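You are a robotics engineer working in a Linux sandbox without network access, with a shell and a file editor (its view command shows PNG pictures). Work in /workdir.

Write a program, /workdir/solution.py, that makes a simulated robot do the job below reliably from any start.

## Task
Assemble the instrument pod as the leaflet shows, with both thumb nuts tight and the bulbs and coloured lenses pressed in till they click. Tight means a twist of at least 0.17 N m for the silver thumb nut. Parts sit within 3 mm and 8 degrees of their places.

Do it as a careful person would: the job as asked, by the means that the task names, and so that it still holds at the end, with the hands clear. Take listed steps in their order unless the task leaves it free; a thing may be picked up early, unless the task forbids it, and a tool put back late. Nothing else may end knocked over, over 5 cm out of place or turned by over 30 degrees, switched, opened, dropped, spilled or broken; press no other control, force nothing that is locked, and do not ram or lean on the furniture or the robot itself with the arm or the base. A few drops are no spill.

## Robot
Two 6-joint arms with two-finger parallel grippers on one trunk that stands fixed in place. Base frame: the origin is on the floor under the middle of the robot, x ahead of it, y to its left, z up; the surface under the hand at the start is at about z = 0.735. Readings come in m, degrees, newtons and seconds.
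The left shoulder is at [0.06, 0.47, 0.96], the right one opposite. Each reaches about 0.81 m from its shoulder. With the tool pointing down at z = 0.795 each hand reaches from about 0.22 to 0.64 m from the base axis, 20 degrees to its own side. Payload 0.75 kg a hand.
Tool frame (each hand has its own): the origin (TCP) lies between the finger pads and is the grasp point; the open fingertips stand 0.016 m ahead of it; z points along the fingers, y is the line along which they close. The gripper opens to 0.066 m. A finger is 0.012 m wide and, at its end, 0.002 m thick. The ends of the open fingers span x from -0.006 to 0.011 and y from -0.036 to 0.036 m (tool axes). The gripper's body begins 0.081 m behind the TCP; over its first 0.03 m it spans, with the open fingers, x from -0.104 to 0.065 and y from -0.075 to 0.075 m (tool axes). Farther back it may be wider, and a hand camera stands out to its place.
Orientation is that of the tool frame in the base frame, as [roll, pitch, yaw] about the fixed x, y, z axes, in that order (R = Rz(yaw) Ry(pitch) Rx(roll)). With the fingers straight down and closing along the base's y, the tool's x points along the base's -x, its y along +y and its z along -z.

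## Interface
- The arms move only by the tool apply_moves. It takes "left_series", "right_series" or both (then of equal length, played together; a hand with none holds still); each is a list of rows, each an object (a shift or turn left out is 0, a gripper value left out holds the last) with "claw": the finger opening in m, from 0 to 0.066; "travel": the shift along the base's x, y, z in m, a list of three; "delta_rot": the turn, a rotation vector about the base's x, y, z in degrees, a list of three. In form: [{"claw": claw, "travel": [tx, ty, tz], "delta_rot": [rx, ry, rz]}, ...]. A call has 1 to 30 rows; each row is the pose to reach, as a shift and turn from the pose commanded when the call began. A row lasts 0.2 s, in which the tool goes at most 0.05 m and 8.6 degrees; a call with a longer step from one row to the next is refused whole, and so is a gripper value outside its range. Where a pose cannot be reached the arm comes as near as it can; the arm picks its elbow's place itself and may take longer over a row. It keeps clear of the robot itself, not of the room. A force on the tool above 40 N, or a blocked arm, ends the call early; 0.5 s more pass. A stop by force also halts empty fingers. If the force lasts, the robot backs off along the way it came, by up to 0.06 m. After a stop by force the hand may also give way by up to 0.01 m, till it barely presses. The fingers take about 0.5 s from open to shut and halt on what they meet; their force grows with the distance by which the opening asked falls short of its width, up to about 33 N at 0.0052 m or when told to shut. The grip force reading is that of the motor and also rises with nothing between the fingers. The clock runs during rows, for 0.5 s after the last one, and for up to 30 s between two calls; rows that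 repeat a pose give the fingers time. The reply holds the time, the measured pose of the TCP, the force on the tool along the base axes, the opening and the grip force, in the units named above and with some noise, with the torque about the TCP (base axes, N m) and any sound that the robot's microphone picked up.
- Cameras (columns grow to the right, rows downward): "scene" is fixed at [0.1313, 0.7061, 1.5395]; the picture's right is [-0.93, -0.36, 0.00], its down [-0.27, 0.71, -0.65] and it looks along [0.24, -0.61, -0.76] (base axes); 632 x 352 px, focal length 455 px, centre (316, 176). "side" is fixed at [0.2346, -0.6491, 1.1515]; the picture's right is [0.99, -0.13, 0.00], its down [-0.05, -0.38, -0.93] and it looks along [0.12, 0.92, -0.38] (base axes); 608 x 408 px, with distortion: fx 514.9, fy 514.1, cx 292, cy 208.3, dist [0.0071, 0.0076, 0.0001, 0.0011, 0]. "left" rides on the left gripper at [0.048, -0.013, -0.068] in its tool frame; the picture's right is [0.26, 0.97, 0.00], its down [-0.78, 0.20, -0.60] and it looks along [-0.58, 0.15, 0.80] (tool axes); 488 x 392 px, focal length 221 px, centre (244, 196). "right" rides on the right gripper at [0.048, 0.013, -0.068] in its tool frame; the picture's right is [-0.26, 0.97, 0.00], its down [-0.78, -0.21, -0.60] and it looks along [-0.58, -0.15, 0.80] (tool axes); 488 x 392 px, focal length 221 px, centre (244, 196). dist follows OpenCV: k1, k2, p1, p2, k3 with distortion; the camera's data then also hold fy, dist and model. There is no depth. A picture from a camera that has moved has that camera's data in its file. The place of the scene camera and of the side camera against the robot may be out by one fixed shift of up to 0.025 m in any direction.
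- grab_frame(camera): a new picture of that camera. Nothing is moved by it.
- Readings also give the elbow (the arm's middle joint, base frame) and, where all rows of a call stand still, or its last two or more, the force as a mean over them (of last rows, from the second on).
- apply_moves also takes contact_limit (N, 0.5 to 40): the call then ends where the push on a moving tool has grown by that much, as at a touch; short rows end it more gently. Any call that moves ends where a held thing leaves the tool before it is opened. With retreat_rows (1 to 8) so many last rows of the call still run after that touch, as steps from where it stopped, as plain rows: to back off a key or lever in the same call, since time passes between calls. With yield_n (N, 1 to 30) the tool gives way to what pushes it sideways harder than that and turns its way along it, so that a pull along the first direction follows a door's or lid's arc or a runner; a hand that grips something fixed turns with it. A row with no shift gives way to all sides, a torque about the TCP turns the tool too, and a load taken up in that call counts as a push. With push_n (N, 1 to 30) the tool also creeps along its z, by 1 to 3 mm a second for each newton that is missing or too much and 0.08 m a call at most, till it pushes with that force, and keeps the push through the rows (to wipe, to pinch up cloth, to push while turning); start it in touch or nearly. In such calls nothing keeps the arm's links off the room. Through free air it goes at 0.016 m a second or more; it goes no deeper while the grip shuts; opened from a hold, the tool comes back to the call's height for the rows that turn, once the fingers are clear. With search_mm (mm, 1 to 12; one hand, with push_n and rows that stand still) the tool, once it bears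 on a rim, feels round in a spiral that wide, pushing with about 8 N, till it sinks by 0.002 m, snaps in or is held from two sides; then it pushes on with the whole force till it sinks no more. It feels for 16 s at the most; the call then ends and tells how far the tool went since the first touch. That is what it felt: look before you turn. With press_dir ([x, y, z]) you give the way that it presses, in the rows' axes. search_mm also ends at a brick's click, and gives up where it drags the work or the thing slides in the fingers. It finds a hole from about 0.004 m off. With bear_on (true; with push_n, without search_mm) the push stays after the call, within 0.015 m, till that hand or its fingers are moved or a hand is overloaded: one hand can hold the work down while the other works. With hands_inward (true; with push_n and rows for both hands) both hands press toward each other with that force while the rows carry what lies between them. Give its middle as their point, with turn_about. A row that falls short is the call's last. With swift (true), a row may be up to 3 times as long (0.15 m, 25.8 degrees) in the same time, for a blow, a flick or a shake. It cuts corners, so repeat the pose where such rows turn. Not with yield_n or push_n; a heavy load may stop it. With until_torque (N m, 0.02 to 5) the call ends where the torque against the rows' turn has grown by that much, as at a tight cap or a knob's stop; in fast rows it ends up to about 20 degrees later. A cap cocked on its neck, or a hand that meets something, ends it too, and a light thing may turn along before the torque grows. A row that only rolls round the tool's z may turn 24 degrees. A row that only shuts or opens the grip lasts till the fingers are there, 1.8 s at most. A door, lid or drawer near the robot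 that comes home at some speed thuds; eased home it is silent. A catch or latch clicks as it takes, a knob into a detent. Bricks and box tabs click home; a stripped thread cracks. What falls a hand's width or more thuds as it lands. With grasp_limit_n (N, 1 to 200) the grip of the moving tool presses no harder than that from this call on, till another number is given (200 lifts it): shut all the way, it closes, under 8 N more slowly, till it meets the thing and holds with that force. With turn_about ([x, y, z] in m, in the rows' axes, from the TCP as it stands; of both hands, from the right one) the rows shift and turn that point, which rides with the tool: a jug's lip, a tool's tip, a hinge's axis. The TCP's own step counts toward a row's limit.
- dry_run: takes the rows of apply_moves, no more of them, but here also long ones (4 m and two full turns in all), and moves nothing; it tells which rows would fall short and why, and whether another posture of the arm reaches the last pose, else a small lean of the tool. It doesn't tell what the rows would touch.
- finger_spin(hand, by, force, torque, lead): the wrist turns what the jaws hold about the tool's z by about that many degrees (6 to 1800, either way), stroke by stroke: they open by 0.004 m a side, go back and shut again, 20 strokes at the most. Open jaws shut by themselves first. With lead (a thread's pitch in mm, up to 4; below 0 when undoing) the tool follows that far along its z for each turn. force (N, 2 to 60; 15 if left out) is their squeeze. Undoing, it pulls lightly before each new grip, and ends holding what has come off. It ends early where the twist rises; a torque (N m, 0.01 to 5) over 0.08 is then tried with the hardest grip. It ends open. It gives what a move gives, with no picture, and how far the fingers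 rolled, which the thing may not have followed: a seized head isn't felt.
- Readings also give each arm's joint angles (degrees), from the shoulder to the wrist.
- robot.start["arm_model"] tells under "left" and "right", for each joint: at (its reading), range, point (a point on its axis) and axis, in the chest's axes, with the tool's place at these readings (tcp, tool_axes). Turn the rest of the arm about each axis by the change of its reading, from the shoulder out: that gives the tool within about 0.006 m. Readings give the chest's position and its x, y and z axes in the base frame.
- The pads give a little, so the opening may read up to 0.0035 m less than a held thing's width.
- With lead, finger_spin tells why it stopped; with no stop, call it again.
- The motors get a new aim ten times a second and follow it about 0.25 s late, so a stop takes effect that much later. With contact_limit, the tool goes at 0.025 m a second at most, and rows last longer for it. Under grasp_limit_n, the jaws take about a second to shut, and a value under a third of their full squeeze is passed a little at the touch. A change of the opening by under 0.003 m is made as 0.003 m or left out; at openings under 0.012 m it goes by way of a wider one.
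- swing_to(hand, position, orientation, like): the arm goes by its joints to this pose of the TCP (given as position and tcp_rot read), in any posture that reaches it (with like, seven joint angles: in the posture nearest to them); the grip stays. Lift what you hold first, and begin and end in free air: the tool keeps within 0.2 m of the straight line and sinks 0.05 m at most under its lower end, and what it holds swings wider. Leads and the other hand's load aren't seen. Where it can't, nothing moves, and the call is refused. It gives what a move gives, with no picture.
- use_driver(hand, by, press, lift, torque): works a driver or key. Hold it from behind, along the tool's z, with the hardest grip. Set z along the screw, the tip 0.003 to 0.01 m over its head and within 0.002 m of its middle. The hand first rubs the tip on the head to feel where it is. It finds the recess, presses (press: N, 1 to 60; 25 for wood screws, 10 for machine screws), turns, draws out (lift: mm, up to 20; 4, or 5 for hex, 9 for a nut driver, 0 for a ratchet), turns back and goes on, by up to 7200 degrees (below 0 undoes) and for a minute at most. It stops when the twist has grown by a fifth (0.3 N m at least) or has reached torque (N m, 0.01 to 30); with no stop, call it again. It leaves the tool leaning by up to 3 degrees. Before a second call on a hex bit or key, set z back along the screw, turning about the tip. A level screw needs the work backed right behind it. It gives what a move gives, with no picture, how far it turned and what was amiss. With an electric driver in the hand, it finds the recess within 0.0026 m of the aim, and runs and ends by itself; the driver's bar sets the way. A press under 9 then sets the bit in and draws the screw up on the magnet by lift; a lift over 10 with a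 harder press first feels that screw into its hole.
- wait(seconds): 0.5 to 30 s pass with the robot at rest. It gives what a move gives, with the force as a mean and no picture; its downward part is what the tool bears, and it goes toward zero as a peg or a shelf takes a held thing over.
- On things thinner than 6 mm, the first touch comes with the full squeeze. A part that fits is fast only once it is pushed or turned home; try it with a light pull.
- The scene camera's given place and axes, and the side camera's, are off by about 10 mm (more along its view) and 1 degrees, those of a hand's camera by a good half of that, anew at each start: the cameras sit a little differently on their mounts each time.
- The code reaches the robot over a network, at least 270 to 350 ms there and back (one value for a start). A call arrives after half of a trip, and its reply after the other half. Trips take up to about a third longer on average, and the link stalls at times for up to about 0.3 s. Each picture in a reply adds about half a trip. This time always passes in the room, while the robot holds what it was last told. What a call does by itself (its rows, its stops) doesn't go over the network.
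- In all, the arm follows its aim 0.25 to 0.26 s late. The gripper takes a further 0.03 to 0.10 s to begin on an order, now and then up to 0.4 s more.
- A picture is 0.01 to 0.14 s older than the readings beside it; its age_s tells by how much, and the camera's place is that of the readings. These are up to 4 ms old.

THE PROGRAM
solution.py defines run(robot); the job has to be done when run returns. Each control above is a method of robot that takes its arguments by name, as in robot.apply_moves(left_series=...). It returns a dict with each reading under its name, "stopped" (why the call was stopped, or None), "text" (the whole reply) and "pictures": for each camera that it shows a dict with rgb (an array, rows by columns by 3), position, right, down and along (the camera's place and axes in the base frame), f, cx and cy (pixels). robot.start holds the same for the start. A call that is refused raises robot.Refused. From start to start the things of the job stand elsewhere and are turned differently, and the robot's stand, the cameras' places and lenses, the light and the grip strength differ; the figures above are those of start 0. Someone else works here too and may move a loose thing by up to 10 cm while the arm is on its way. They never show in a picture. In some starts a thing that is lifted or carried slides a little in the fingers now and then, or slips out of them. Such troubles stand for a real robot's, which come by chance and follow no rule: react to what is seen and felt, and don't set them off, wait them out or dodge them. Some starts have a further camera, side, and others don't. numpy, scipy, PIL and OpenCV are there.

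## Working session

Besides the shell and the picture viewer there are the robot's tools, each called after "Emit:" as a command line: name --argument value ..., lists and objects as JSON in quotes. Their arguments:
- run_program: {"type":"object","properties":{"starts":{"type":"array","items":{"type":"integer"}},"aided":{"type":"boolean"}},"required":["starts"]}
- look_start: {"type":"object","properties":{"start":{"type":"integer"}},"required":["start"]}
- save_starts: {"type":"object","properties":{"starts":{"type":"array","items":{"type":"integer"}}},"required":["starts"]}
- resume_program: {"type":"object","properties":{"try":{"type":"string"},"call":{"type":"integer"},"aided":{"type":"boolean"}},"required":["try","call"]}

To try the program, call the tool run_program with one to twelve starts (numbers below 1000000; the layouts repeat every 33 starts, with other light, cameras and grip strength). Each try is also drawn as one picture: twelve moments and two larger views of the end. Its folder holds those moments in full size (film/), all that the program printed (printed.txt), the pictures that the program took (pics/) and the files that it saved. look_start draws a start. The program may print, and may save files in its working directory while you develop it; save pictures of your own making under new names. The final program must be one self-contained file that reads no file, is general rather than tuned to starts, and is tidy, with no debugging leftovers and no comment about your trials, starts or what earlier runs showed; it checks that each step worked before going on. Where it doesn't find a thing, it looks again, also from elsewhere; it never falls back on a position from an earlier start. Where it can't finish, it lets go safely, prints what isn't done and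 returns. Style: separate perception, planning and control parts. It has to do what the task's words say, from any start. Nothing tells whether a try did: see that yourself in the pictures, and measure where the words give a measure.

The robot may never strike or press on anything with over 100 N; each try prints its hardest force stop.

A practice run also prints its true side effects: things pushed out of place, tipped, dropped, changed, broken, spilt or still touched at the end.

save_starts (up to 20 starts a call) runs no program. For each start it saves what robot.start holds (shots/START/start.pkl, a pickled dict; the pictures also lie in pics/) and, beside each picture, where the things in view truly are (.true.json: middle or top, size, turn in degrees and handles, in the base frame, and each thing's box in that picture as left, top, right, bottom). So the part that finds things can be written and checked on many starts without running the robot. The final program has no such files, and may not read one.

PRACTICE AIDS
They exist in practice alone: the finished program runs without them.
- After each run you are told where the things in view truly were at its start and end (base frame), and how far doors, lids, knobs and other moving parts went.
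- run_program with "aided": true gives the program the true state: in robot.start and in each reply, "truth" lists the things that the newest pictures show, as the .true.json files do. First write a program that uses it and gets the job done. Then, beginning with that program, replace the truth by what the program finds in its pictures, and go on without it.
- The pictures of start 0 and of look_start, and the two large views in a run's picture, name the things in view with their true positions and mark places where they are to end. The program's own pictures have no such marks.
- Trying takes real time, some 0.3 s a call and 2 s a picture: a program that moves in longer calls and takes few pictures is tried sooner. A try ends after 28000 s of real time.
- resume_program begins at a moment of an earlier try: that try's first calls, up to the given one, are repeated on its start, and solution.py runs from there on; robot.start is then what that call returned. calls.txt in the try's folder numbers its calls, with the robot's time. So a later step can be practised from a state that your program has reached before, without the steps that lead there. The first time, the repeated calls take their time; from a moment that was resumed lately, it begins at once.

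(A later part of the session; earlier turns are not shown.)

```bash
cd /workdir && ls && wc -l src/*.py
```

```text
D.pkl
D2.pkl
M.pkl
M2.pkl
RUNS.pkl
S.pkl
__pycache__
an1.py
an2.py
an3.py
an4.py
an5.py
ba.py
ba2.py
build.py
core.py
devkit.py
dv.py
fing.py
fing2.py
lib0.py
m1.py
m2.py
m3.py
m4.py
m5.py
m6.py
m7.py
m8.py
mont.py
pics
runs
shots
solution.py
src
start0
sv.py
t1.py
t2.py
truth.py
v
vis0.py
x1.py
x2.py
x3.py
x4.py
  180 src/a_geometry.py
  175 src/b_edges.py
  104 src/c_shapes.py
  238 src/d_calibration.py
  422 src/e_parts.py
  304 src/f_planning.py
  206 src/g_control.py
  353 src/h_task.py
 1982 total
```

```bash
cd /workdir && cat src/h_task.py
```

```text
# ======================================================================================
# The job: getting to know the arms and the table
# ======================================================================================

FIRST_LOOKS = ((-0.12, 0.16, 0.33, 0, -10), (0.03, 0.16, 0.33, 0, 0), (0.16, 0.16, 0.33, 0, 15))
SURVEY = ((0.15, 0.27, 0.25, 0, 20), (0.03, 0.15, 0.22, -60, 20), (-0.04, 0.3, 0.22, -95, 0), (0, 0.08, 0.2, -150, -40),
          (-0.1, 0.02, 0.25, -20, 10), (-0.08, 0.22, 0.22, 0, 20), (0.12, 0.1, 0.24, 0, 35), (0.03, 0.15, 0.22, 60, 20),
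          (0.06, 0.33, 0.22, 95, 0), (0, 0.08, 0.2, 150, -40))
STOCK = {FASCIA: 1, GAUGES[0]: 1, GAUGES[1]: 1, BULB: 3, NUT: 2, **{kind: 1 for kind in LENSES.values()}}


def tour(arm, looks, swerve=0):
    """Pictures of the arm's half of the table, each with the joint readings."""
    for x, y, distance, yaw, tilt in looks:
        view = arm.look_at([x, y * SIDE[arm.hand], 0], distance, yaw + swerve, tilt)
        if view:
            yield view, arm.q


def calibrate(arm, swerve):
    """Learns the arm's and its camera's errors from pictures of the board, and returns those pictures."""
    calibration = arm.calibration = Calibration(arm.hand, arm.calibration.nominal_mount, arm.calibration.rough_base)
    shots = list(tour(arm, FIRST_LOOKS, swerve))

    def posed():
        return [View(v.rgb, v.focal, v.centre, calibration.tool(q) @ calibration.mount(), v.hidden) for v, q in shots]

    def learn(k):
        reaches = (20, 14, 10, 7, 5, 3, 2, 2) if len(calibration.sightings) < 7 else (7, 5, 3, 2, 2)
        fit = fit_camera(posed()[k], np.eye(4), spread(20 * MM, 4 * DEG), reaches)
        if fit.share > 0.6:
            calibration.add(shots[k][1], fit)

    first = shots[0][0]
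    fingers = View(np.max([v.rgb for v, _ in shots], 0), first.focal, first.centre, calibration.mount())
    mount = fit_mount(fingers, arm.opening)
    calibration.add(None, mount)
    board = find_board(posed())
    if mount.share < 0.7 or board is None:
        raise Failed(f"the {arm.hand} camera did not make out the fingers and the board")
    calibration.rough_base = inv(board) @ calibration.rough_base
    for k in np.roll(range(len(shots)), -1):
        learn(k)
    if len(calibration.sightings) < 3:
        raise Failed(f"the {arm.hand} camera's pictures did not match the board")
    for shot in tour(arm, SURVEY, swerve):
        shots.append(shot)
        learn(-1)
    if (np.linalg.norm(calibration.errors(calibration.x), axis=1) < 8).sum() < 9:
        raise Failed(f"the {arm.hand} arm could not be calibrated")
    views = posed()
    gain = (WOOD / wood_colour(views)).astype(np.float32)
    arm.white_balance = arm.white_balance * gain
    return [View(v.rgb * gain, v.focal, v.centre, v.pose, v.hidden) for v in views]


def persist(tries, action):
    """Calls action(attempt) until it works."""
    for attempt in range(tries):
        try:
            return action(attempt)
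        except Failed as trouble:
            if attempt == tries - 1:
                raise
            print(f"Trying again: {trouble}")


class Bench:
    """Both arms and the scene: finds parts, picks them up and sets them down."""

    def __init__(self, robot):
        self.link = Link(robot)
        self.arms = [Arm(self.link, hand) for hand in SIDE]
        self.scene = Scene()

    def use(self, arm):
        """Gets the other arm out of the way."""
        for other in self.arms:
            if other is not arm:
                other.park()
        return arm

    def nearest(self, point):
        return min(self.arms, key=lambda arm: np.linalg.norm(arm.calibration.shoulder() - point))

    def survey(self):
        views = []
        for arm in self.arms:
            views += persist(4, lambda attempt: calibrate(self.use(arm), (0, 20, -20, 35)[attempt]))
        if self.scene.see_pod(best_views(views, 0 * Z, 4)) is None:
            self.find_pod(self.nearest(0 * Z))
        self.scene.take_stock(views, STOCK)

    def search(self, kind, around=None):
        """Looks for a missing part: first around a place, then over the whole table, and from other sides."""
        rounds = [[(self.nearest(around), around, yaw, 10) for yaw in (0, 60, -60)]] if around is not None else []
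        for yaw, tilt in ((0, 10), (50, 20)):
            rounds.append([(arm, (x, y * SIDE[arm.hand], 0), yaw, tilt) for arm in self.arms
                           for x, y in ((-0.1, 0.07), (0.02, 0.05), (0.15, 0.1), (0.15, 0.3), (-0.08, 0.3))])
        for looks in rounds:
            views = [self.use(arm).look_at(target, 0.25, yaw, tilt) for arm, target, yaw, tilt in looks]
            views = [v for v in views if v]
            for inside_pod in (False, True) if views else ():
                self.scene.take_stock(views, {kind: STOCK[kind]}, inside_pod)
                if sum(p.kind is kind for p in self.scene.parts) == STOCK[kind]:
                    return

    def find_pod(self, arm):
        """Looks for the pod from above when it is not where it was."""
        views = []
        for yaw, tilt in ((0, 10), (50, 20), (-50, 20)):
            views += filter(None, [self.use(arm).look_at(self.scene.pod[:3, 3], 0.27, yaw, tilt)])
            if views and self.scene.see_pod(views, rough_pod(views, self.scene.fitted(FASCIA))) is not None:
                return
        raise Failed("the pod was not found")

    def inspect(self, arm, part):
        """Takes a close look at a loose part from two sides and updates its pose. Returns the pictures."""
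        kind, views = part.kind, []
        distance = 0.15 + 1.2 * min(kind.radius, 0.06)
        for looks in (((0, 0), (55, 20)), ((-55, 20),)):
            views += filter(None, [self.use(arm).look_at(part.middle, distance, *look) for look in looks])
            if not views:
                continue
            found = [refine(views, kind, part.pose, steady) for steady in {part.steady, False}]
            found.append(find_fascia(views) if kind is FASCIA else recognise(views, kind, part.middle, self.scene.floor, 5))
            best = max(found, key=lambda s: s.score)
            if best.score > (0.72 if len(views) < 3 else 0.55):
                part.pose, part.steady = best.pose, best.steady
                return views
        self.scene.parts.remove(part)
        self.search(kind, part.middle * (1, 1, 0))
        raise Failed(f"the {kind.name} was not where it had been")

    def plan(self, part, seat, bias=0.0, held=False):
        return plan_transfer([arm.calibration for arm in self.arms], part.kind, part.pose, self.scene.pod @ seat,
                             obstacles_for(self.scene, part), bias, held)

    def prepare(self, part, seat):
        """Has the part inspected by the arm that is to pick it up. Returns the plan and the pictures."""
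        try:
            hand = self.plan(part, seat).hand
        except Failed:
            hand = self.arms.index(self.nearest(part.middle))
        for loyalty in (0.7, 10):
            views = self.inspect(self.arms[hand], part)
            transfer = self.plan(part, seat, loyalty * (np.arange(2) != hand)[:, None])
            if transfer.hand == hand:
                return transfer, views
            hand = transfer.hand
        raise Failed(f"neither hand can take the {part.kind.name}")

    def pick(self, part, transfer, views):
        arm, kind = self.arms[transfer.hand], part.kind
        grip = HANDLING[kind].grips[transfer.grip]
        arm.grip(transfer.opening)
        arm.hover(transfer.start @ grip)
        arm.line(shift((0.012 + 0.5 * kind.height) * Z) @ transfer.start @ grip)
        view = arm.look()
        if refine([view], kind, transfer.start, part.steady).score < 0.3:
            raise Failed(f"the {kind.name} has moved")
        part.pose = kind.fit([*views, view], transfer.start, resting_prior(part.steady)).pose
        arm.settle(part.pose @ grip, 1.3 * MM, 0.005)
        arm.grip(0)
        arm.held = Part(kind, inv(arm.pose) @ part.pose)
        self.check_hold(arm, arm.look())
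        arm.rise()
        self.check_hold(arm, arm.look())

    def check_hold(self, arm, view):
        """Makes sure that the part is between the fingers, and updates its pose there."""
        kind = arm.held.kind
        if not -5 * MM < arm.opening - HANDLING[kind].width < 2.5 * MM:
            raise Failed(f"the {kind.name} is not held as it should be")
        arm.held.pose = see_held(view, arm.calibration.mount(), arm.held, arm.opening).pose

    def let_go(self, arm, part, opening):
        part.pose = arm.pose @ arm.held.pose
        arm.grip(opening)
        arm.held = None
        arm.rise()

    def set_down(self, arm, part, transfer):
        arm.hover(transfer.goal @ inv(arm.held.pose))
        self.check_hold(arm, arm.look())
        pose = transfer.goal @ inv(arm.held.pose)
        arm.line(shift(0.008 * Z) @ pose)
        arm.line(shift(-1.5 * MM * Z) @ pose, 0.003)
        self.let_go(arm, part, transfer.release)
        part.pose, part.steady = transfer.goal, True

    def bring(self, part, seat):
        """Brings a part over its seat, by way of the board if need be. Returns the arm that holds it and the plan."""
        for _ in range(5):
            transfer, views = self.prepare(part, seat)
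            arm = self.arms[transfer.hand]
            self.pick(part, transfer, views)
            for _ in range(3):
                if not transfer.final:
                    break
                planned = self.scene.pod
                arm.hover(transfer.goal @ inv(arm.held.pose))
                if self.scene.see_pod([arm.look()]) is None:
                    self.find_pod(arm)
                elif np.linalg.norm(gap(planned, self.scene.pod) * (1, 1, 1, 0.1, 0.1, 0.1)) < 0.008:
                    transfer.goal = inv(planned) @ transfer.goal
                    return arm, transfer
                bias = np.full((2, len(HANDLING[part.kind].grips)), np.inf)
                bias[transfer.hand, transfer.grip] = 0
                transfer = self.plan(part, seat, bias, held=True)
            if transfer.final:
                break
            self.set_down(arm, part, transfer)
        raise Failed(f"the {part.kind.name} could not be brought to the pod")


# ======================================================================================
# The job: fitting the parts
# ======================================================================================

@dataclass
class Seat:
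    """Where a part belongs in the pod's frame, the height above that at which it enters, and how it is fitted."""
    kind: Kind
    place: tuple
    mouth: float
    way: str

    @property
    def pose(self):
        return shift(np.array(self.place) * MM)


COVER = POD_RIM + FASCIA_TOP
SEATS = [*(Seat(BULB, (x, y, 4.5), 6 * MM, "press") for x, y in SOCKETS),
         *(Seat(kind, (0, ring[0], POD_FLOOR), 9 * MM, "lay") for kind, ring in zip(GAUGES, GAUGE_RINGS)),
         Seat(FASCIA, (0, 0, POD_RIM), 18 * MM, "lay"),
         *(Seat(NUT, (x, y, COVER), (STUD_TOP - COVER) * MM, "screw") for x, y in STUDS),
         *(Seat(LENSES[tint], (x, BAR[1], POD_RIM + BAR_TOP - 6.5), 6.5 * MM, "press")
           for tint, (x, _) in COLLARS.items())]
NUDGES = np.array([(0, 0, 0), (0, 0, 0), (1, 0, 0), (-1, 0, 0), (0, 1, 0), (0, -1, 0), (1, 1, 0), (-1, -1, 0),
                   (1, -1, 0), (-1, 1, 0)]) * 1.5 * MM


class Assembly(Bench):
    """Fits the parts in the leaflet's order."""

    def height(self, arm, goal):
        """How far the held part is above its goal."""
        return (arm.pose @ arm.held.pose)[2, 3] - goal[2, 3]

    def enter(self, arm, seat, spun, depth):
        """Lowers the held part into its seat's mouth by at least depth, aiming anew until it goes in."""
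        goal = self.scene.pod @ spun
        for nudge in NUDGES:
            arm.line(shift((seat.mouth + 0.01) * Z) @ goal @ inv(arm.held.pose))
            view = arm.look()
            self.check_hold(arm, view)
            pod = self.scene.see_pod([view])
            if pod is None:
                raise Failed("the pod has moved")
            goal = pod @ spun
            tool = shift(nudge) @ goal @ inv(arm.held.pose)
            arm.settle(shift((seat.mouth + 0.0035) * Z) @ tool, np.array([0.7, 0.7, 1.5]) * MM)
            bottom = shift(max(seat.mouth - depth - 2 * MM, 0) * Z) @ tool
            arm.line(bottom, 0.002)
            arm.push(bottom, 0, 3)
            if self.height(arm, goal) < seat.mouth - depth:
                return goal, tool
        raise Failed(f"the {seat.kind.name} would not go into its place")

    def ease(self, arm, force):
        """Takes the push off without pulling."""
        for less in (force / 3, 1):
            if less < force:
                arm.push(arm.pose, force, less)
                force = less

    def press(self, arm, part, seat, transfer):
        self.link.sounds.clear()
        _, tool = self.enter(arm, seat, transfer.goal, 2.5 * MM)
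        force = 3
        while force < 30 and "snap" not in self.link.sounds and arm.push(tool, force, force + 3):
            force += 3
        self.ease(arm, force)
        self.let_go(arm, part, transfer.release)
        if "snap" not in self.link.sounds or "pop" in self.link.sounds:
            raise Failed(f"the {part.kind.name} did not click")

    def lay(self, arm, part, seat, transfer):
        self.enter(arm, seat, transfer.goal, seat.mouth - 2.5 * MM)
        self.ease(arm, 3)
        self.let_go(arm, part, transfer.release)

    def screw(self, arm, part, seat, transfer):
        self.enter(arm, seat, transfer.goal, 2 * MM)
        self.ease(arm, 3)
        for _ in range(6):
            reply = self.link.call("finger_spin", hand=arm.hand, by=720, force=15, torque=0.25, lead=1.25)
            arm.aim = None
            if "twist" in reply["text"]:
                break
        self.let_go(arm, part, transfer.release)

    def confirm(self, arm, part, seat):
        """Checks in a fresh picture that a part sits in its seat."""
        views = list(filter(None, [arm.look_at(part.middle, 0.19, 0, 15)])) or [arm.look()]
        if part.kind is not FASCIA:
            self.scene.see_pod(views)
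        sighting = refine(views, part.kind, self.scene.pod @ seat.pose, True)
        error = gap(self.scene.pod @ seat.pose, sighting.pose)
        part.seat, part.pose = seat.pose, self.scene.pod @ seat.pose

    def fit(self, seat):
        if not self.scene.loose(seat.kind):
            self.search(seat.kind)
        if not self.scene.loose(seat.kind):
            raise Failed(f"no {seat.kind.name} was found")
        part = min(self.scene.loose(seat.kind), key=lambda p: np.linalg.norm(p.middle - self.scene.pod[:3, 3]))
        try:
            arm, transfer = self.bring(part, seat.pose)
            getattr(self, seat.way)(arm, part, seat, transfer)
            self.confirm(arm, part, seat)
        except Failed:
            self.recover(part, seat)
            raise

    def recover(self, part, seat):
        """Leaves both hands empty and in free air; a part that is still held is set down."""
        for arm in self.arms:
            if arm.held and arm.opening < HANDLING[part.kind].width - 6 * MM:
                part.pose, part.steady = arm.pose @ arm.held.pose, False
                part.pose = settled(part.kind, part.pose[None], self.scene.floor)[0]
                arm.held = None
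            elif arm.held:
                pose = settled(part.kind, (arm.pose @ arm.held.pose)[None], self.scene.floor)[0]
                arm.line(pose @ inv(arm.held.pose), 0.005)
                self.let_go(arm, part, min(arm.opening + 0.008, MAX_OPENING))
            if lowest(arm.pose, arm.opening, arm.load) < SAFE_HEIGHT - 5 * MM:
                arm.rise()

    def build(self):
        self.survey()
        for seat in SEATS:
            persist(3, lambda _: self.fit(seat))
        for arm in self.arms:
            arm.park()


def run(robot):
    Assembly(robot).build()
```

```bash
cd /workdir && cat src/g_control.py src/f_planning.py
```

```text
# ======================================================================================
# Control: the arms
# ======================================================================================

class Link:
    """The robot, its latest readings, and the sounds that it has heard."""

    def __init__(self, robot):
        self.robot, self.reply = robot, robot.start
        self.sounds = []

    def call(self, control, **arguments):
        try:
            self.reply = getattr(self.robot, control)(**arguments)
        except self.robot.Refused as refusal:
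            raise Failed(f"{control} was refused: {refusal}") from None
        for line in self.reply["text"].splitlines():
            if line.startswith("heard:"):
                self.sounds += line[len("heard:"):].replace(",", " ").split()
        return self.reply


def camera_pose(picture):
    U, _, V = np.linalg.svd(np.array([picture["right"], picture["down"], picture["along"]]).T)
    T = shift(picture["position"])
    T[:3, :3] = U @ V
    return T


def sag(hand, q):
    """How far the arm's weight draws each joint from its command."""
    L = weight_levers(hand, q)
    return np.array([0, 1.63 * L[0] + 1.76 * L[1], 2.0 * L[2], 3.5 * L[3], 1.95 * L[4], 0]) * DEG


def slack(hand, q):
    """How far a joint's command has to lead before the joint overcomes its friction."""
    return np.array([0.28, 0.1 + 1.365 * abs(weight_levers(hand, q)[1]), 0.42, 0.12, 0.11, 0.26]) * DEG


STIFFNESS = np.array([95, 240, 240, 50, 88, 20])
NO_LOAD = np.zeros((0, 3))


class Arm:
    """One arm, moved in true world poses: makes up for its calibration errors, sag and friction."""
    ROW_SHIFT, ROW_TURN, ROWS = 0.047, 8.2 * DEG, 30

    def __init__(self, link, hand):
        self.link, self.hand = link, hand
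        start = read_pose(link.reply, hand)
        self.calibration = Calibration(hand, inv(start) @ camera_pose(link.reply["pictures"][hand]), USUAL_BASE)
        self.white_balance = np.ones(3)
        self.aim = None
        self.held = None
        self.parked = False

    @property
    def q(self):
        return read_joints(self.link.reply, self.hand)

    @property
    def pose(self):
        return self.calibration.tool(self.q)

    @property
    def bend(self):
        return 1 if self.calibration.wrist_bend(self.q) >= 0 else -1

    @property
    def opening(self):
        return self.link.reply[self.hand + "_gripper_width"]

    @property
    def load(self):
        """The corners of the held part in the tool frame."""
        return carry(self.held.pose, self.held.kind.corners) if self.held else NO_LOAD

    def look(self):
        picture = self.link.robot.grab_frame(camera=self.hand)["pictures"][self.hand]
        view = View((picture["rgb"] * self.white_balance).astype(np.float32), picture["f"],
                    np.array([picture["cx"], picture["cy"]]) - 0.5, self.calibration.mount())
        held = [solid.corners for solid in self.held.solids] if self.held else []
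        view.hidden = silhouette(view, finger_corners(self.opening) + held, 4)
        view.pose = self.pose @ view.pose
        return view

    def holding(self, q, push=0.0):
        """The command that holds the joints at q while the fingertips bear their load and push down."""
        force = ((HANDLING[self.held.kind].weight if self.held else 0) - push) * Z
        true = q + self.calibration.offsets(q, self.calibration.x)
        tips = carry(forward(self.hand, true), FINGERTIPS - 2 * MM * Z)
        return q - sag(self.hand, q) + force @ jacobian(self.hand, true, tips)[:3] / STIFFNESS

    def jump(self, command):
        """Sends one joint command, which also makes the commanded pose known."""
        T, like = forward(self.hand, command), np.zeros(7)
        like[READ_INDEX] = command * READ_SIGN[self.hand] / DEG
        self.link.call("swing_to", hand=self.hand, position=T[:3, 3].tolist(), like=like.tolist(),
                       orientation=Rotation.from_matrix(T[:3, :3]).as_euler("xyz", degrees=True).tolist())
        self.aim = None if self.link.reply["stopped"] else T
        if self.aim is None:
            raise Failed(f"the {self.hand} arm was stopped on its way: {self.link.reply['stopped']}")

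    def command(self, commands, claw=None, **options):
        """Sends joint commands as rows, with further rows wherever a step would be too long."""
        if self.aim is None:
            self.jump(self.holding(self.q))
        poses = [self.aim]
        for T in forward(self.hand, np.array(commands)):
            step, last = gap(poses[-1], T), poses[-1]
            n = int(max(np.linalg.norm(step[:3]) / self.ROW_SHIFT, np.linalg.norm(step[3:]) / self.ROW_TURN)) + 1
            poses += [blend(last, T, (k + 1) / n) for k in range(n)]
        for batch in np.array_split(np.array(poses[1:]), (len(poses) - 2) // self.ROWS + 1):
            steps = [gap(self.aim, T) for T in batch]
            rows = [{"travel": s[:3].tolist(), "delta_rot": (s[3:] / DEG).tolist()} for s in steps]
            if claw is not None:
                rows = [{**row, "claw": float(claw)} for row in rows]
            reply = self.link.call("apply_moves", **{self.hand + "_series": rows}, **options)
            self.aim = None if reply["stopped"] or "out of reach" in reply["text"] else batch[-1]
            if self.aim is None:
                return False
        return True

    def follow(self, path, claw=None, dwell=1, **options):
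        """Leads the joints along a path of readings, ahead of their friction, and lets them rest at its end."""
        path = np.vstack([self.q, path])
        heading = np.zeros(6)
        commands = []
        for before, q in zip(path, path[1:]):
            heading = np.where(abs(q - before) > 0.004 * DEG, np.sign(q - before), heading)
            commands.append(self.holding(q) + heading * slack(self.hand, q))
        commands += commands[-1:] * dwell + [self.holding(path[-1])]
        return self.command(commands, claw, **options)

    def line(self, goal, step=0.012, claw=None, **options):
        """Moves the tool along a straight line, with a slow end."""
        start = self.pose
        way = gap(start, goal)
        rows = int(max(np.linalg.norm(way[:3]) / step, np.linalg.norm(way[3:]) / (5 * DEG))) + 1
        share = np.r_[np.linspace(0, 1 - 0.25 / rows, rows + 1)[1:], 1]
        path = self.calibration.joints(np.array([blend(start, goal, t) for t in share]), self.bend)
        if np.isnan(path).any():
            raise Failed(f"the {self.hand} arm cannot reach that far")
        if not self.follow(path, claw, **options):
            raise Failed(f"the {self.hand} arm fell short: {self.link.reply['stopped'] or 'out of reach'}")

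    def swing(self, *stops):
        """Goes through free air, straight in joint space from stop to stop."""
        self.parked = False
        for stop in stops:
            start = self.q
            for q in np.linspace(start, stop, 2 + int(abs(stop - start).max() / (100 * DEG)))[1:]:
                self.jump(self.holding(q) + np.sign(stop - start) * slack(self.hand, q))

    def travel(self, q):
        stops = route(self.calibration, self.q, q, self.opening, self.load)
        if stops is None:
            raise Failed(f"the {self.hand} arm has no free way")
        self.swing(*stops)

    def hover(self, pose):
        """Travels to the safe height over a pose, in the posture that suits that pose."""
        q, cost = postures(self.calibration, pose[None], APPROACH)
        bend = 1 if self.calibration.wrist_bend(q[0]) >= 0 else -1
        q = self.calibration.joints(overhead(pose, self.opening, self.load), bend)
        if np.isnan(q).any():
            raise Failed(f"the {self.hand} arm cannot reach that far")
        self.travel(q)

    def rise(self):
        """Lifts the hand straight up to the safe height."""
        self.line(shift(3 * MM * Z) @ overhead(self.pose, self.opening, self.load))

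    def park(self):
        if not self.parked:
            self.travel(inverse(self.hand, tool_pose([0.3, 0.44 * SIDE[self.hand], 1.05], 0, 0)))
            self.parked = True

    def look_at(self, target, distance, yaw=0, tilt=0):
        """A picture of a place from about the given direction (degrees), or None if the arm can't get there."""
        for q in viewpoints(self.calibration, self.q, np.asarray(target, float), distance, yaw * DEG, tilt * DEG,
                            self.opening, self.load):
            stops = route(self.calibration, self.q, q, self.opening, self.load)
            if stops:
                self.swing(*stops)
                return self.look()
        return None

    def settle(self, goal, within, step=0.004, tries=3):
        """Goes to a pose, and corrects while the tool is farther off than within along the world's axes."""
        for _ in range(tries):
            self.line(goal, step)
            if np.all(abs(gap(goal, self.pose)[:3]) < within):
                break

    def push(self, pose, start, end):
        """Holds the tool to a pose while its downward push goes from one force to another."""
        q = self.calibration.joints(pose, self.bend)
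        forces = np.linspace(start, end, 2 + int(abs(end - start) / 2.5))[1:]
        return self.command([self.holding(q, force) for force in (*forces, end)])

    def grip(self, opening, **options):
        self.link.call("apply_moves", **{self.hand + "_series": [{"claw": float(opening)}]}, **options)


# ======================================================================================
# Planning: room for the hand
# ======================================================================================

HAND_BODY = [box_corners((-28, 34), (-76, 76), (-112, -70)), box_corners((20, 66), (-28, 28), (-92, -60)),
             box_corners((-106, -20), (-24, 24), (-152, -98)), box_corners((-36, 36), (-36, 36), (-235, -110))]
BODY_FACES = [faces(corners) for corners in HAND_BODY]
FINGER_FACES = faces(FINGER_HULL * MM)
HAND_BALLS = np.array([(3, 35, 10, 8), (3, -35, 10, 8), (3, 42, -30, 24), (3, -42, -30, 24), (3, 45, -90, 34),
                       (3, -45, -90, 34), (45, 0, -78, 36), (-78, 0, -125, 34), (0, 0, -140, 40), (0, 0, -190, 40)]) * MM
STAND_EDGE = np.array([0.17, 0.833])


def wall(outline, bottom, top):
    """Points (m) on an upright wall that follows an outline (mm)."""
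    return np.vstack([np.c_[outline[0], np.full(len(outline[0]), z)] for z in np.arange(top, bottom, -9.0)]) * MM


def lattice(x, y, z, step):
    return np.array(list(itertools.product(*(np.arange(a, b + 1, step) for a, b in (x, y, z))))) * MM


def fixed_obstacles():
    """The racks, the board's edge, and the room taken by the leaflet and the things at the table's ends."""
    leaflet = lattice((0, 0), (-330, 330), (20, 280), 22)
    leaflet[:, 0] = 0.215 + 0.5 * leaflet[:, 2]
    racks = [wall(rounded_box(x, y, *RACK_HALF, 1, 3), 2, 10) for x, y, _ in RACKS]
    return np.vstack([*racks, wall(rounded_box(*BOARD, 1, 3), -1, 0), leaflet,
                      lattice((60, 330), (440, 530), (40, 130), 30), lattice((200, 350), (-510, -420), (20, 110), 30)])


FIXED_OBSTACLES = fixed_obstacles()


def clearance(poses, opening, obstacles):
    """Least distance of the fingers and of the hand's body from the obstacles or the floor, for each pose."""
    poses = np.asarray(poses).reshape(-1, 4, 4)
    result = np.zeros((2, len(poses)))
    middles = poses[:, :3, 3] - 0.1 * poses[:, :3, 2]
    near = np.all((obstacles > middles.min(0) - 0.17) & (obstacles < middles.max(0) + 0.17), 1)
    points = np.c_[obstacles[near], np.ones(near.sum())].astype(np.float32).T
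    for k, T in enumerate(poses):
        local = inv(T).astype(np.float32) @ points
        local = local[:, (abs(local[0] + 0.02) < 0.11) & (abs(local[1]) < 0.1) & (abs(local[2] + 0.1) < 0.14)]
        body = min((F @ local).max(0).min(initial=1) for F in BODY_FACES)
        local[1] = abs(local[1]) - opening / 2
        fingers = (FINGER_FACES @ local).max(0).min(initial=1)
        for row, (room, corners) in enumerate(((fingers, finger_corners(opening)), (body, HAND_BODY))):
            corners = carry(T, np.vstack(corners))
            result[row, k] = min(room, (corners[:, 2] - floor_height(corners)).min())
    return result


def body_room(hand, q):
    """Distance of the hand from the robot's stand and from the arm's own base, beyond what the robot demands."""
    T = forward(hand, q)
    points = HAND_BALLS[:, :3] @ np.swapaxes(T[..., :3, :3], -1, -2) + T[..., None, :3, 3]
    beyond = points[..., ::2] - STAND_EDGE
    stand = np.linalg.norm(np.maximum(beyond, 0), axis=-1) + np.minimum(beyond.max(-1), 0) - 12 * MM
    around = points - shoulder(hand)
    around[..., 2] = np.maximum(around[..., 2] - 0.05, 0)
    return (np.minimum(stand, np.linalg.norm(around, axis=-1) - 0.112) - HAND_BALLS[:, 3]).min(-1)


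def strain(calibration, q):
    """How awkward postures are: near a limit, the straight elbow or wrist, or the robot. Inf if impossible."""
    margin = np.minimum(q - JOINT_LIMITS[:, 0], JOINT_LIMITS[:, 1] - q).min(-1)
    stretch, bend, room = q[..., 2], abs(calibration.wrist_bend(q)), body_room(calibration.hand, q)
    cost = (ramp(margin, 25 * DEG, 4 * DEG) ** 2 + 3 * ramp(stretch, 55 * DEG, 22 * DEG) ** 2
            + 3 * ramp(bend, 35 * DEG, 10 * DEG) ** 2 + 2 * ramp(room, 0.025, 0) ** 2)
    return np.where((margin > 4 * DEG) & (stretch > 22 * DEG) & (bend > 10 * DEG) & (room > 0), cost, np.inf)


def postures(calibration, poses, lift=0.0):
    """For each pose the easier of the arm's two postures, and its strain there and on a lift from there."""
    options = []
    for bend in (1, -1):
        q = [calibration.joints(shift(h * Z) @ poses, bend) for h in sorted({0.0, lift})]
        steady = abs(q[-1] - q[0]).max(-1) < 45 * DEG
        cost = np.max([strain(calibration, p) for p in q], 0) + 0.3 * ramp(abs(q[0][..., 3]), 60 * DEG, 170 * DEG)
        options.append((q[0], np.where(steady, cost, np.inf)))
    (q_a, cost_a), (q_b, cost_b) = options
    return np.where((cost_a <= cost_b)[..., None], q_a, q_b), np.minimum(cost_a, cost_b)


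def heading_to(calibration, point):
    d = point - calibration.shoulder()
    return np.arctan2(d[1], d[0])


def viewpoints(calibration, start, target, distance, yaw, tilt, opening, load):
    """Postures, the best first, in which the camera sees the target clear of the fingers.

    The yaw is counted from the arm's own heading to the target.
    """
    yaws, tilts = (a.ravel() * DEG for a in np.meshgrid(np.arange(-40, 41, 10), np.arange(-30, 31, 5)))
    spot = carry(calibration.mount(), distance * unit(np.array([0, -0.36, 1])))
    poses = tool_pose(target, heading_to(calibration, target) + yaw + yaws, tilt + tilts) @ shift(-spot)
    poses = shift(np.maximum(SAFE_HEIGHT - lowest(poses, opening, load), 0)[:, None] * Z) @ poses
    q, cost = postures(calibration, poses)
    cost = 0.3 * cost + (yaws / (25 * DEG)) ** 2 + (tilts / (15 * DEG)) ** 2 + 0.2 * np.nan_to_num(abs(q - start).max(1))
    order = np.argsort(cost)[:25]
    return q[order[np.isfinite(cost[order])]]


def lowest(poses, opening, load):
    """Height of the lowest point of the hand and its load (corners in the tool frame)."""
    corners = np.vstack([*finger_corners(opening), *HAND_BODY, load])
    return (poses[..., 2, :3] @ corners.T).min(-1) + poses[..., 2, 3]


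def overhead(pose, opening, load):
    """The pose straight above the given one at which the hand and its load pass over everything."""
    return shift(max(SAFE_HEIGHT - lowest(pose, opening, load), 0) * Z) @ pose


def route(calibration, start, goal, opening, load):
    """Joint waypoints between which the hand and its load stay in free air; None if there are none."""
    floor = min(SAFE_HEIGHT, *lowest(calibration.tool(np.array([start, goal])), opening, load)) - 4 * MM
    for retreat in (0, 0.15, 0.3, 0.6, 1):
        ends = [q + retreat * (TUCKED - q) * (0, 1, 1, 0, 0, 0) for q in (start, goal)]
        stops = [start, *ends, goal] if retreat else [start, goal]
        path = np.vstack([np.linspace(a, b, 2 + int(abs(b - a).max() / (6 * DEG))) for a, b in zip(stops, stops[1:])])
        poses, room = calibration.tool(path), body_room(calibration.hand, path)
        if (lowest(poses, opening, load).min() >= floor and room.min() >= min(room[0], 0)
                and clearance(poses, opening, TALL_OBSTACLES).min() > 0.012):
            return stops[1:]
    return None


# ======================================================================================
# Planning: which hand takes a part how, and where it is set down on the way if need be
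# ======================================================================================

FINGERTIPS = np.array([3.6, 0, 15.6]) * MM
SAFE_HEIGHT = 0.068
TUCKED = np.array([0, -15, 110, 0, 0, 0]) * DEG
TALL_OBSTACLES = FIXED_OBSTACLES[FIXED_OBSTACLES[:, 2] > 0.015]
SPINS = turn(2, np.arange(0, 360, 15) * DEG)
APPROACH = 0.07


@dataclass
class Handling:
    """The ways to hold a kind of part, their costs where it is fitted, and how it can rest on a level top."""
    grips: np.ndarray
    fitting: np.ndarray
    width: float
    rests: list
    weight: float


def handling(point, bite, width, rests, weight, azimuths, pitches, fitting, offset=FINGERTIPS[0]):
    azimuth, pitch = (a.ravel() for a in np.meshgrid(azimuths, pitches))
    fingertips = np.array([offset, 0, FINGERTIPS[2] - bite * MM])
    return Handling(tool_pose(np.array(point) * MM, azimuth * DEG, pitch * DEG) @ shift(-fingertips),
                    fitting(pitch) + 0.0 * pitch, width * MM, rests, weight)


def peg_handling(kind):
    return handling((0, 0, 13.5), 2, 2 * kind.radius / MM, [kind.lying], 0.05, [0], np.arange(-150, 151, 7.5),
                    lambda pitch: np.where(abs(pitch) < 60, 2.0 * (pitch > 0), np.inf))


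def gauge_handling(kind, bite, weight):
    return handling((0, 0, 26), bite, 2 * kind.radius / MM - 8.6, [np.eye(4)], weight, np.arange(0, 360, 15),
                    np.arange(-45, 46, 15), lambda pitch: (pitch / 45) ** 2 * 0.5)


HANDLING = {
    **{kind: peg_handling(kind) for kind in (BULB, *LENSES.values())},
    GAUGES[0]: gauge_handling(GAUGES[0], 7, 1.0),
    GAUGES[1]: gauge_handling(GAUGES[1], 11, 0.5),
    NUT: handling((0, 0, 8), 3.5, 24.5, [np.eye(4), NUT.lying], 0.3, [0], np.arange(-180, 180, 7.5),
                  lambda pitch: np.where(pitch == 0, 0, np.inf), offset=1.5 * MM),
    FASCIA: handling((*BAR[:2], 25), 3, 2 * BAR[3], [np.eye(4)], 1.0, [0, 180], np.arange(-45, 46, 7.5),
                     lambda pitch: (pitch / 45) ** 2 * 0.5),
}


def pod_skin():
    studs = [wall(circle(x, y, r, 8), bottom, top) for x, y in STUDS for r, bottom, top in ((3, 30, 50), (6, 5, 30))]
    rings = [wall(circle(0, y, outer - 1, 50), 11, 11.7) for y, _, outer in GAUGE_RINGS]
    sockets = [wall(circle(x, y, 7, 14), 10, SOCKET_TOP) for x, y in SOCKETS]
    rim = [wall(rounded_box(0, 0, 43 - d, 112 - d, 27 - d, 3), bottom, POD_RIM) for d, bottom in ((0, 2), (3, 17))]
    return np.vstack([*studs, *rings, *sockets, *rim, lattice((-36, 36), (-100, 100), (3, 3), 6)])


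POD_SKIN = pod_skin()


def obstacles_for(scene, part):
    """Points on everything but the given part."""
    return np.vstack([FIXED_OBSTACLES, carry(scene.pod, POD_SKIN),
                      *(carry(p.pose, p.kind.skin) for p in scene.parts if p is not part)])


def roomy_opening(tool, width, obstacles, lift=APPROACH):
    """The opening with which the hand best comes down to a pose and leaves it, and the cost of the tightness."""
    poses = shift(np.outer((0, 0.15, 0.4, 1), lift * Z)) @ tool
    best = (np.inf, None)
    for spare, cost in ((12 * MM, 0), (8 * MM, 0.3), (5 * MM, 1.2)):
        opening = min(width + spare, MAX_OPENING)
        if cost < best[0]:
            fingers, body = clearance(poses, opening, obstacles).min(1)
            if fingers > 0.2 * MM and body > 3 * MM:
                best = min(best, (cost + 2 * ramp(fingers, 1.2 * MM, 0) + ramp(body, 10 * MM, 0), opening))
    return best


class Sites:
    """The costs of having each hand, with each grip, at some poses of a part."""

    def __init__(self, calibrations, kind, poses, obstacles):
        self.width, self.obstacles, self.poses = HANDLING[kind].width, obstacles, poses
        self.spun = poses[:, None] @ (SPINS[:1] if kind.keyed else SPINS)
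        self.tools = self.spun[:, None] @ HANDLING[kind].grips[None, :, None]
        roll, tilt = abs(self.tools[..., 2, 1]), np.arccos(np.clip(-self.tools[..., 2, 2], -1, 1))
        usable = (roll < max(0.1, roll.min() + 0.01)) & (tilt < 61 * DEG)
        self.costs = np.full((len(calibrations), *usable.shape), np.inf)
        for cost, calibration in zip(self.costs, calibrations):
            cost[usable] = postures(calibration, self.tools[usable], APPROACH)[1] + 0.4 * tilt[usable] ** 2
        self.openings = {}

    def best(self):
        """Costs by hand, pose and grip."""
        return self.costs.min(-1)

    def confirm(self, hand, pose, grip):
        """Adds the cost of tightness to the best spin; says whether that had been done already."""
        key = (pose, grip, self.costs[hand, pose, grip].argmin())
        if key in self.openings:
            return True
        cost, self.openings[key] = roomy_opening(self.tools[key], self.width, self.obstacles)
        self.costs[(slice(None), *key)] += cost
        return False

    def choice(self, hand, pose, grip):
        """The part's pose, spun to suit the grip, and the opening."""
        spin = self.costs[hand, pose, grip].argmin()
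        return self.spun[pose, spin], self.openings[pose, grip, spin]


def resting_places(kind, obstacles):
    """Poses in which a part can be set down in the open."""
    low = cKDTree(obstacles[obstacles[:, 2] > TABLE_Z][:, :2])
    spots = lattice((-100, 140), (-260, 260), (0, 0), 30)
    poses = np.array([level(p, yaw) @ rest for rest in HANDLING[kind].rests for p in spots
                      for yaw in np.arange(0, 360, 30) * DEG])
    footprint = kind.skin[::max(1, len(kind.skin) // 150)]
    points = footprint @ np.swapaxes(poses[:, :3, :3], 1, 2) + poses[:, None, :3, 3]
    room = low.query(points[..., :2], distance_upper_bound=0.05)[0].min(1)
    return poses[room > 0.012], ramp(room[room > 0.012], 0.03, 0.012)


@dataclass
class Transfer:
    """One carry of a part: the hand and the grip by index, the part's poses and the openings at both ends."""
    hand: int
    grip: int
    start: np.ndarray
    opening: float
    goal: np.ndarray
    release: float
    final: bool
    cost: float


def plan_transfer(calibrations, kind, pose, seat, obstacles, bias=0.0, held=False):
    """The first carry of the cheapest chain that brings a part to its seat, with up to two stops on the way.

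    bias adds to the cost of the first hand and grip; for a part that is held already it is their whole cost.
    """
    stop_cost, grips = 1.5, HANDLING[kind].grips
    start, finish = (Sites(calibrations, kind, T[None], obstacles) for T in (pose, seat))
    rests = None
    while True:
        values, stops = [finish.best()[:, 0] + HANDLING[kind].fitting], []
        for _ in range(2 if rests else 0):
            resting = rests.best()
            onward = (resting + values[-1][:, None]).transpose(1, 0, 2).reshape(len(rests.poses), -1)
            via = resting + (onward.min(1) + crowding + stop_cost)[:, None]
            stops.append((via.argmin(1), onward.argmin(1)))
            values.append(via.min(1))
        total = (0 if held else start.best()[:, 0]) + bias + np.array(values)
        legs, hand, grip = np.unravel_index(total.argmin(), total.shape)
        if total.min() > stop_cost + 1 and rests is None:
            places, crowding = resting_places(kind, obstacles)
            rests = Sites(calibrations, kind, places, obstacles)
            continue
        if not np.isfinite(total.min()):
            raise Failed(f"no way was found to bring the {kind.name} to its place")
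        chain, holder = [(start, hand, 0, grip)], (hand, grip)
        for place_for, holder_for in reversed(stops[:legs]):
            place = place_for[holder]
            chain.append((rests, holder[0], place, holder[1]))
            holder = divmod(holder_for[place], len(grips))
            chain.append((rests, holder[0], place, holder[1]))
        chain.append((finish, holder[0], 0, holder[1]))
        if all([sites.confirm(*key) for sites, *key in chain[held:]]):
            first = (pose, None) if held else start.choice(*chain[0][1:])
            return Transfer(hand, grip, *first, *chain[1][0].choice(*chain[1][1:]), legs == 0, total.min())
```

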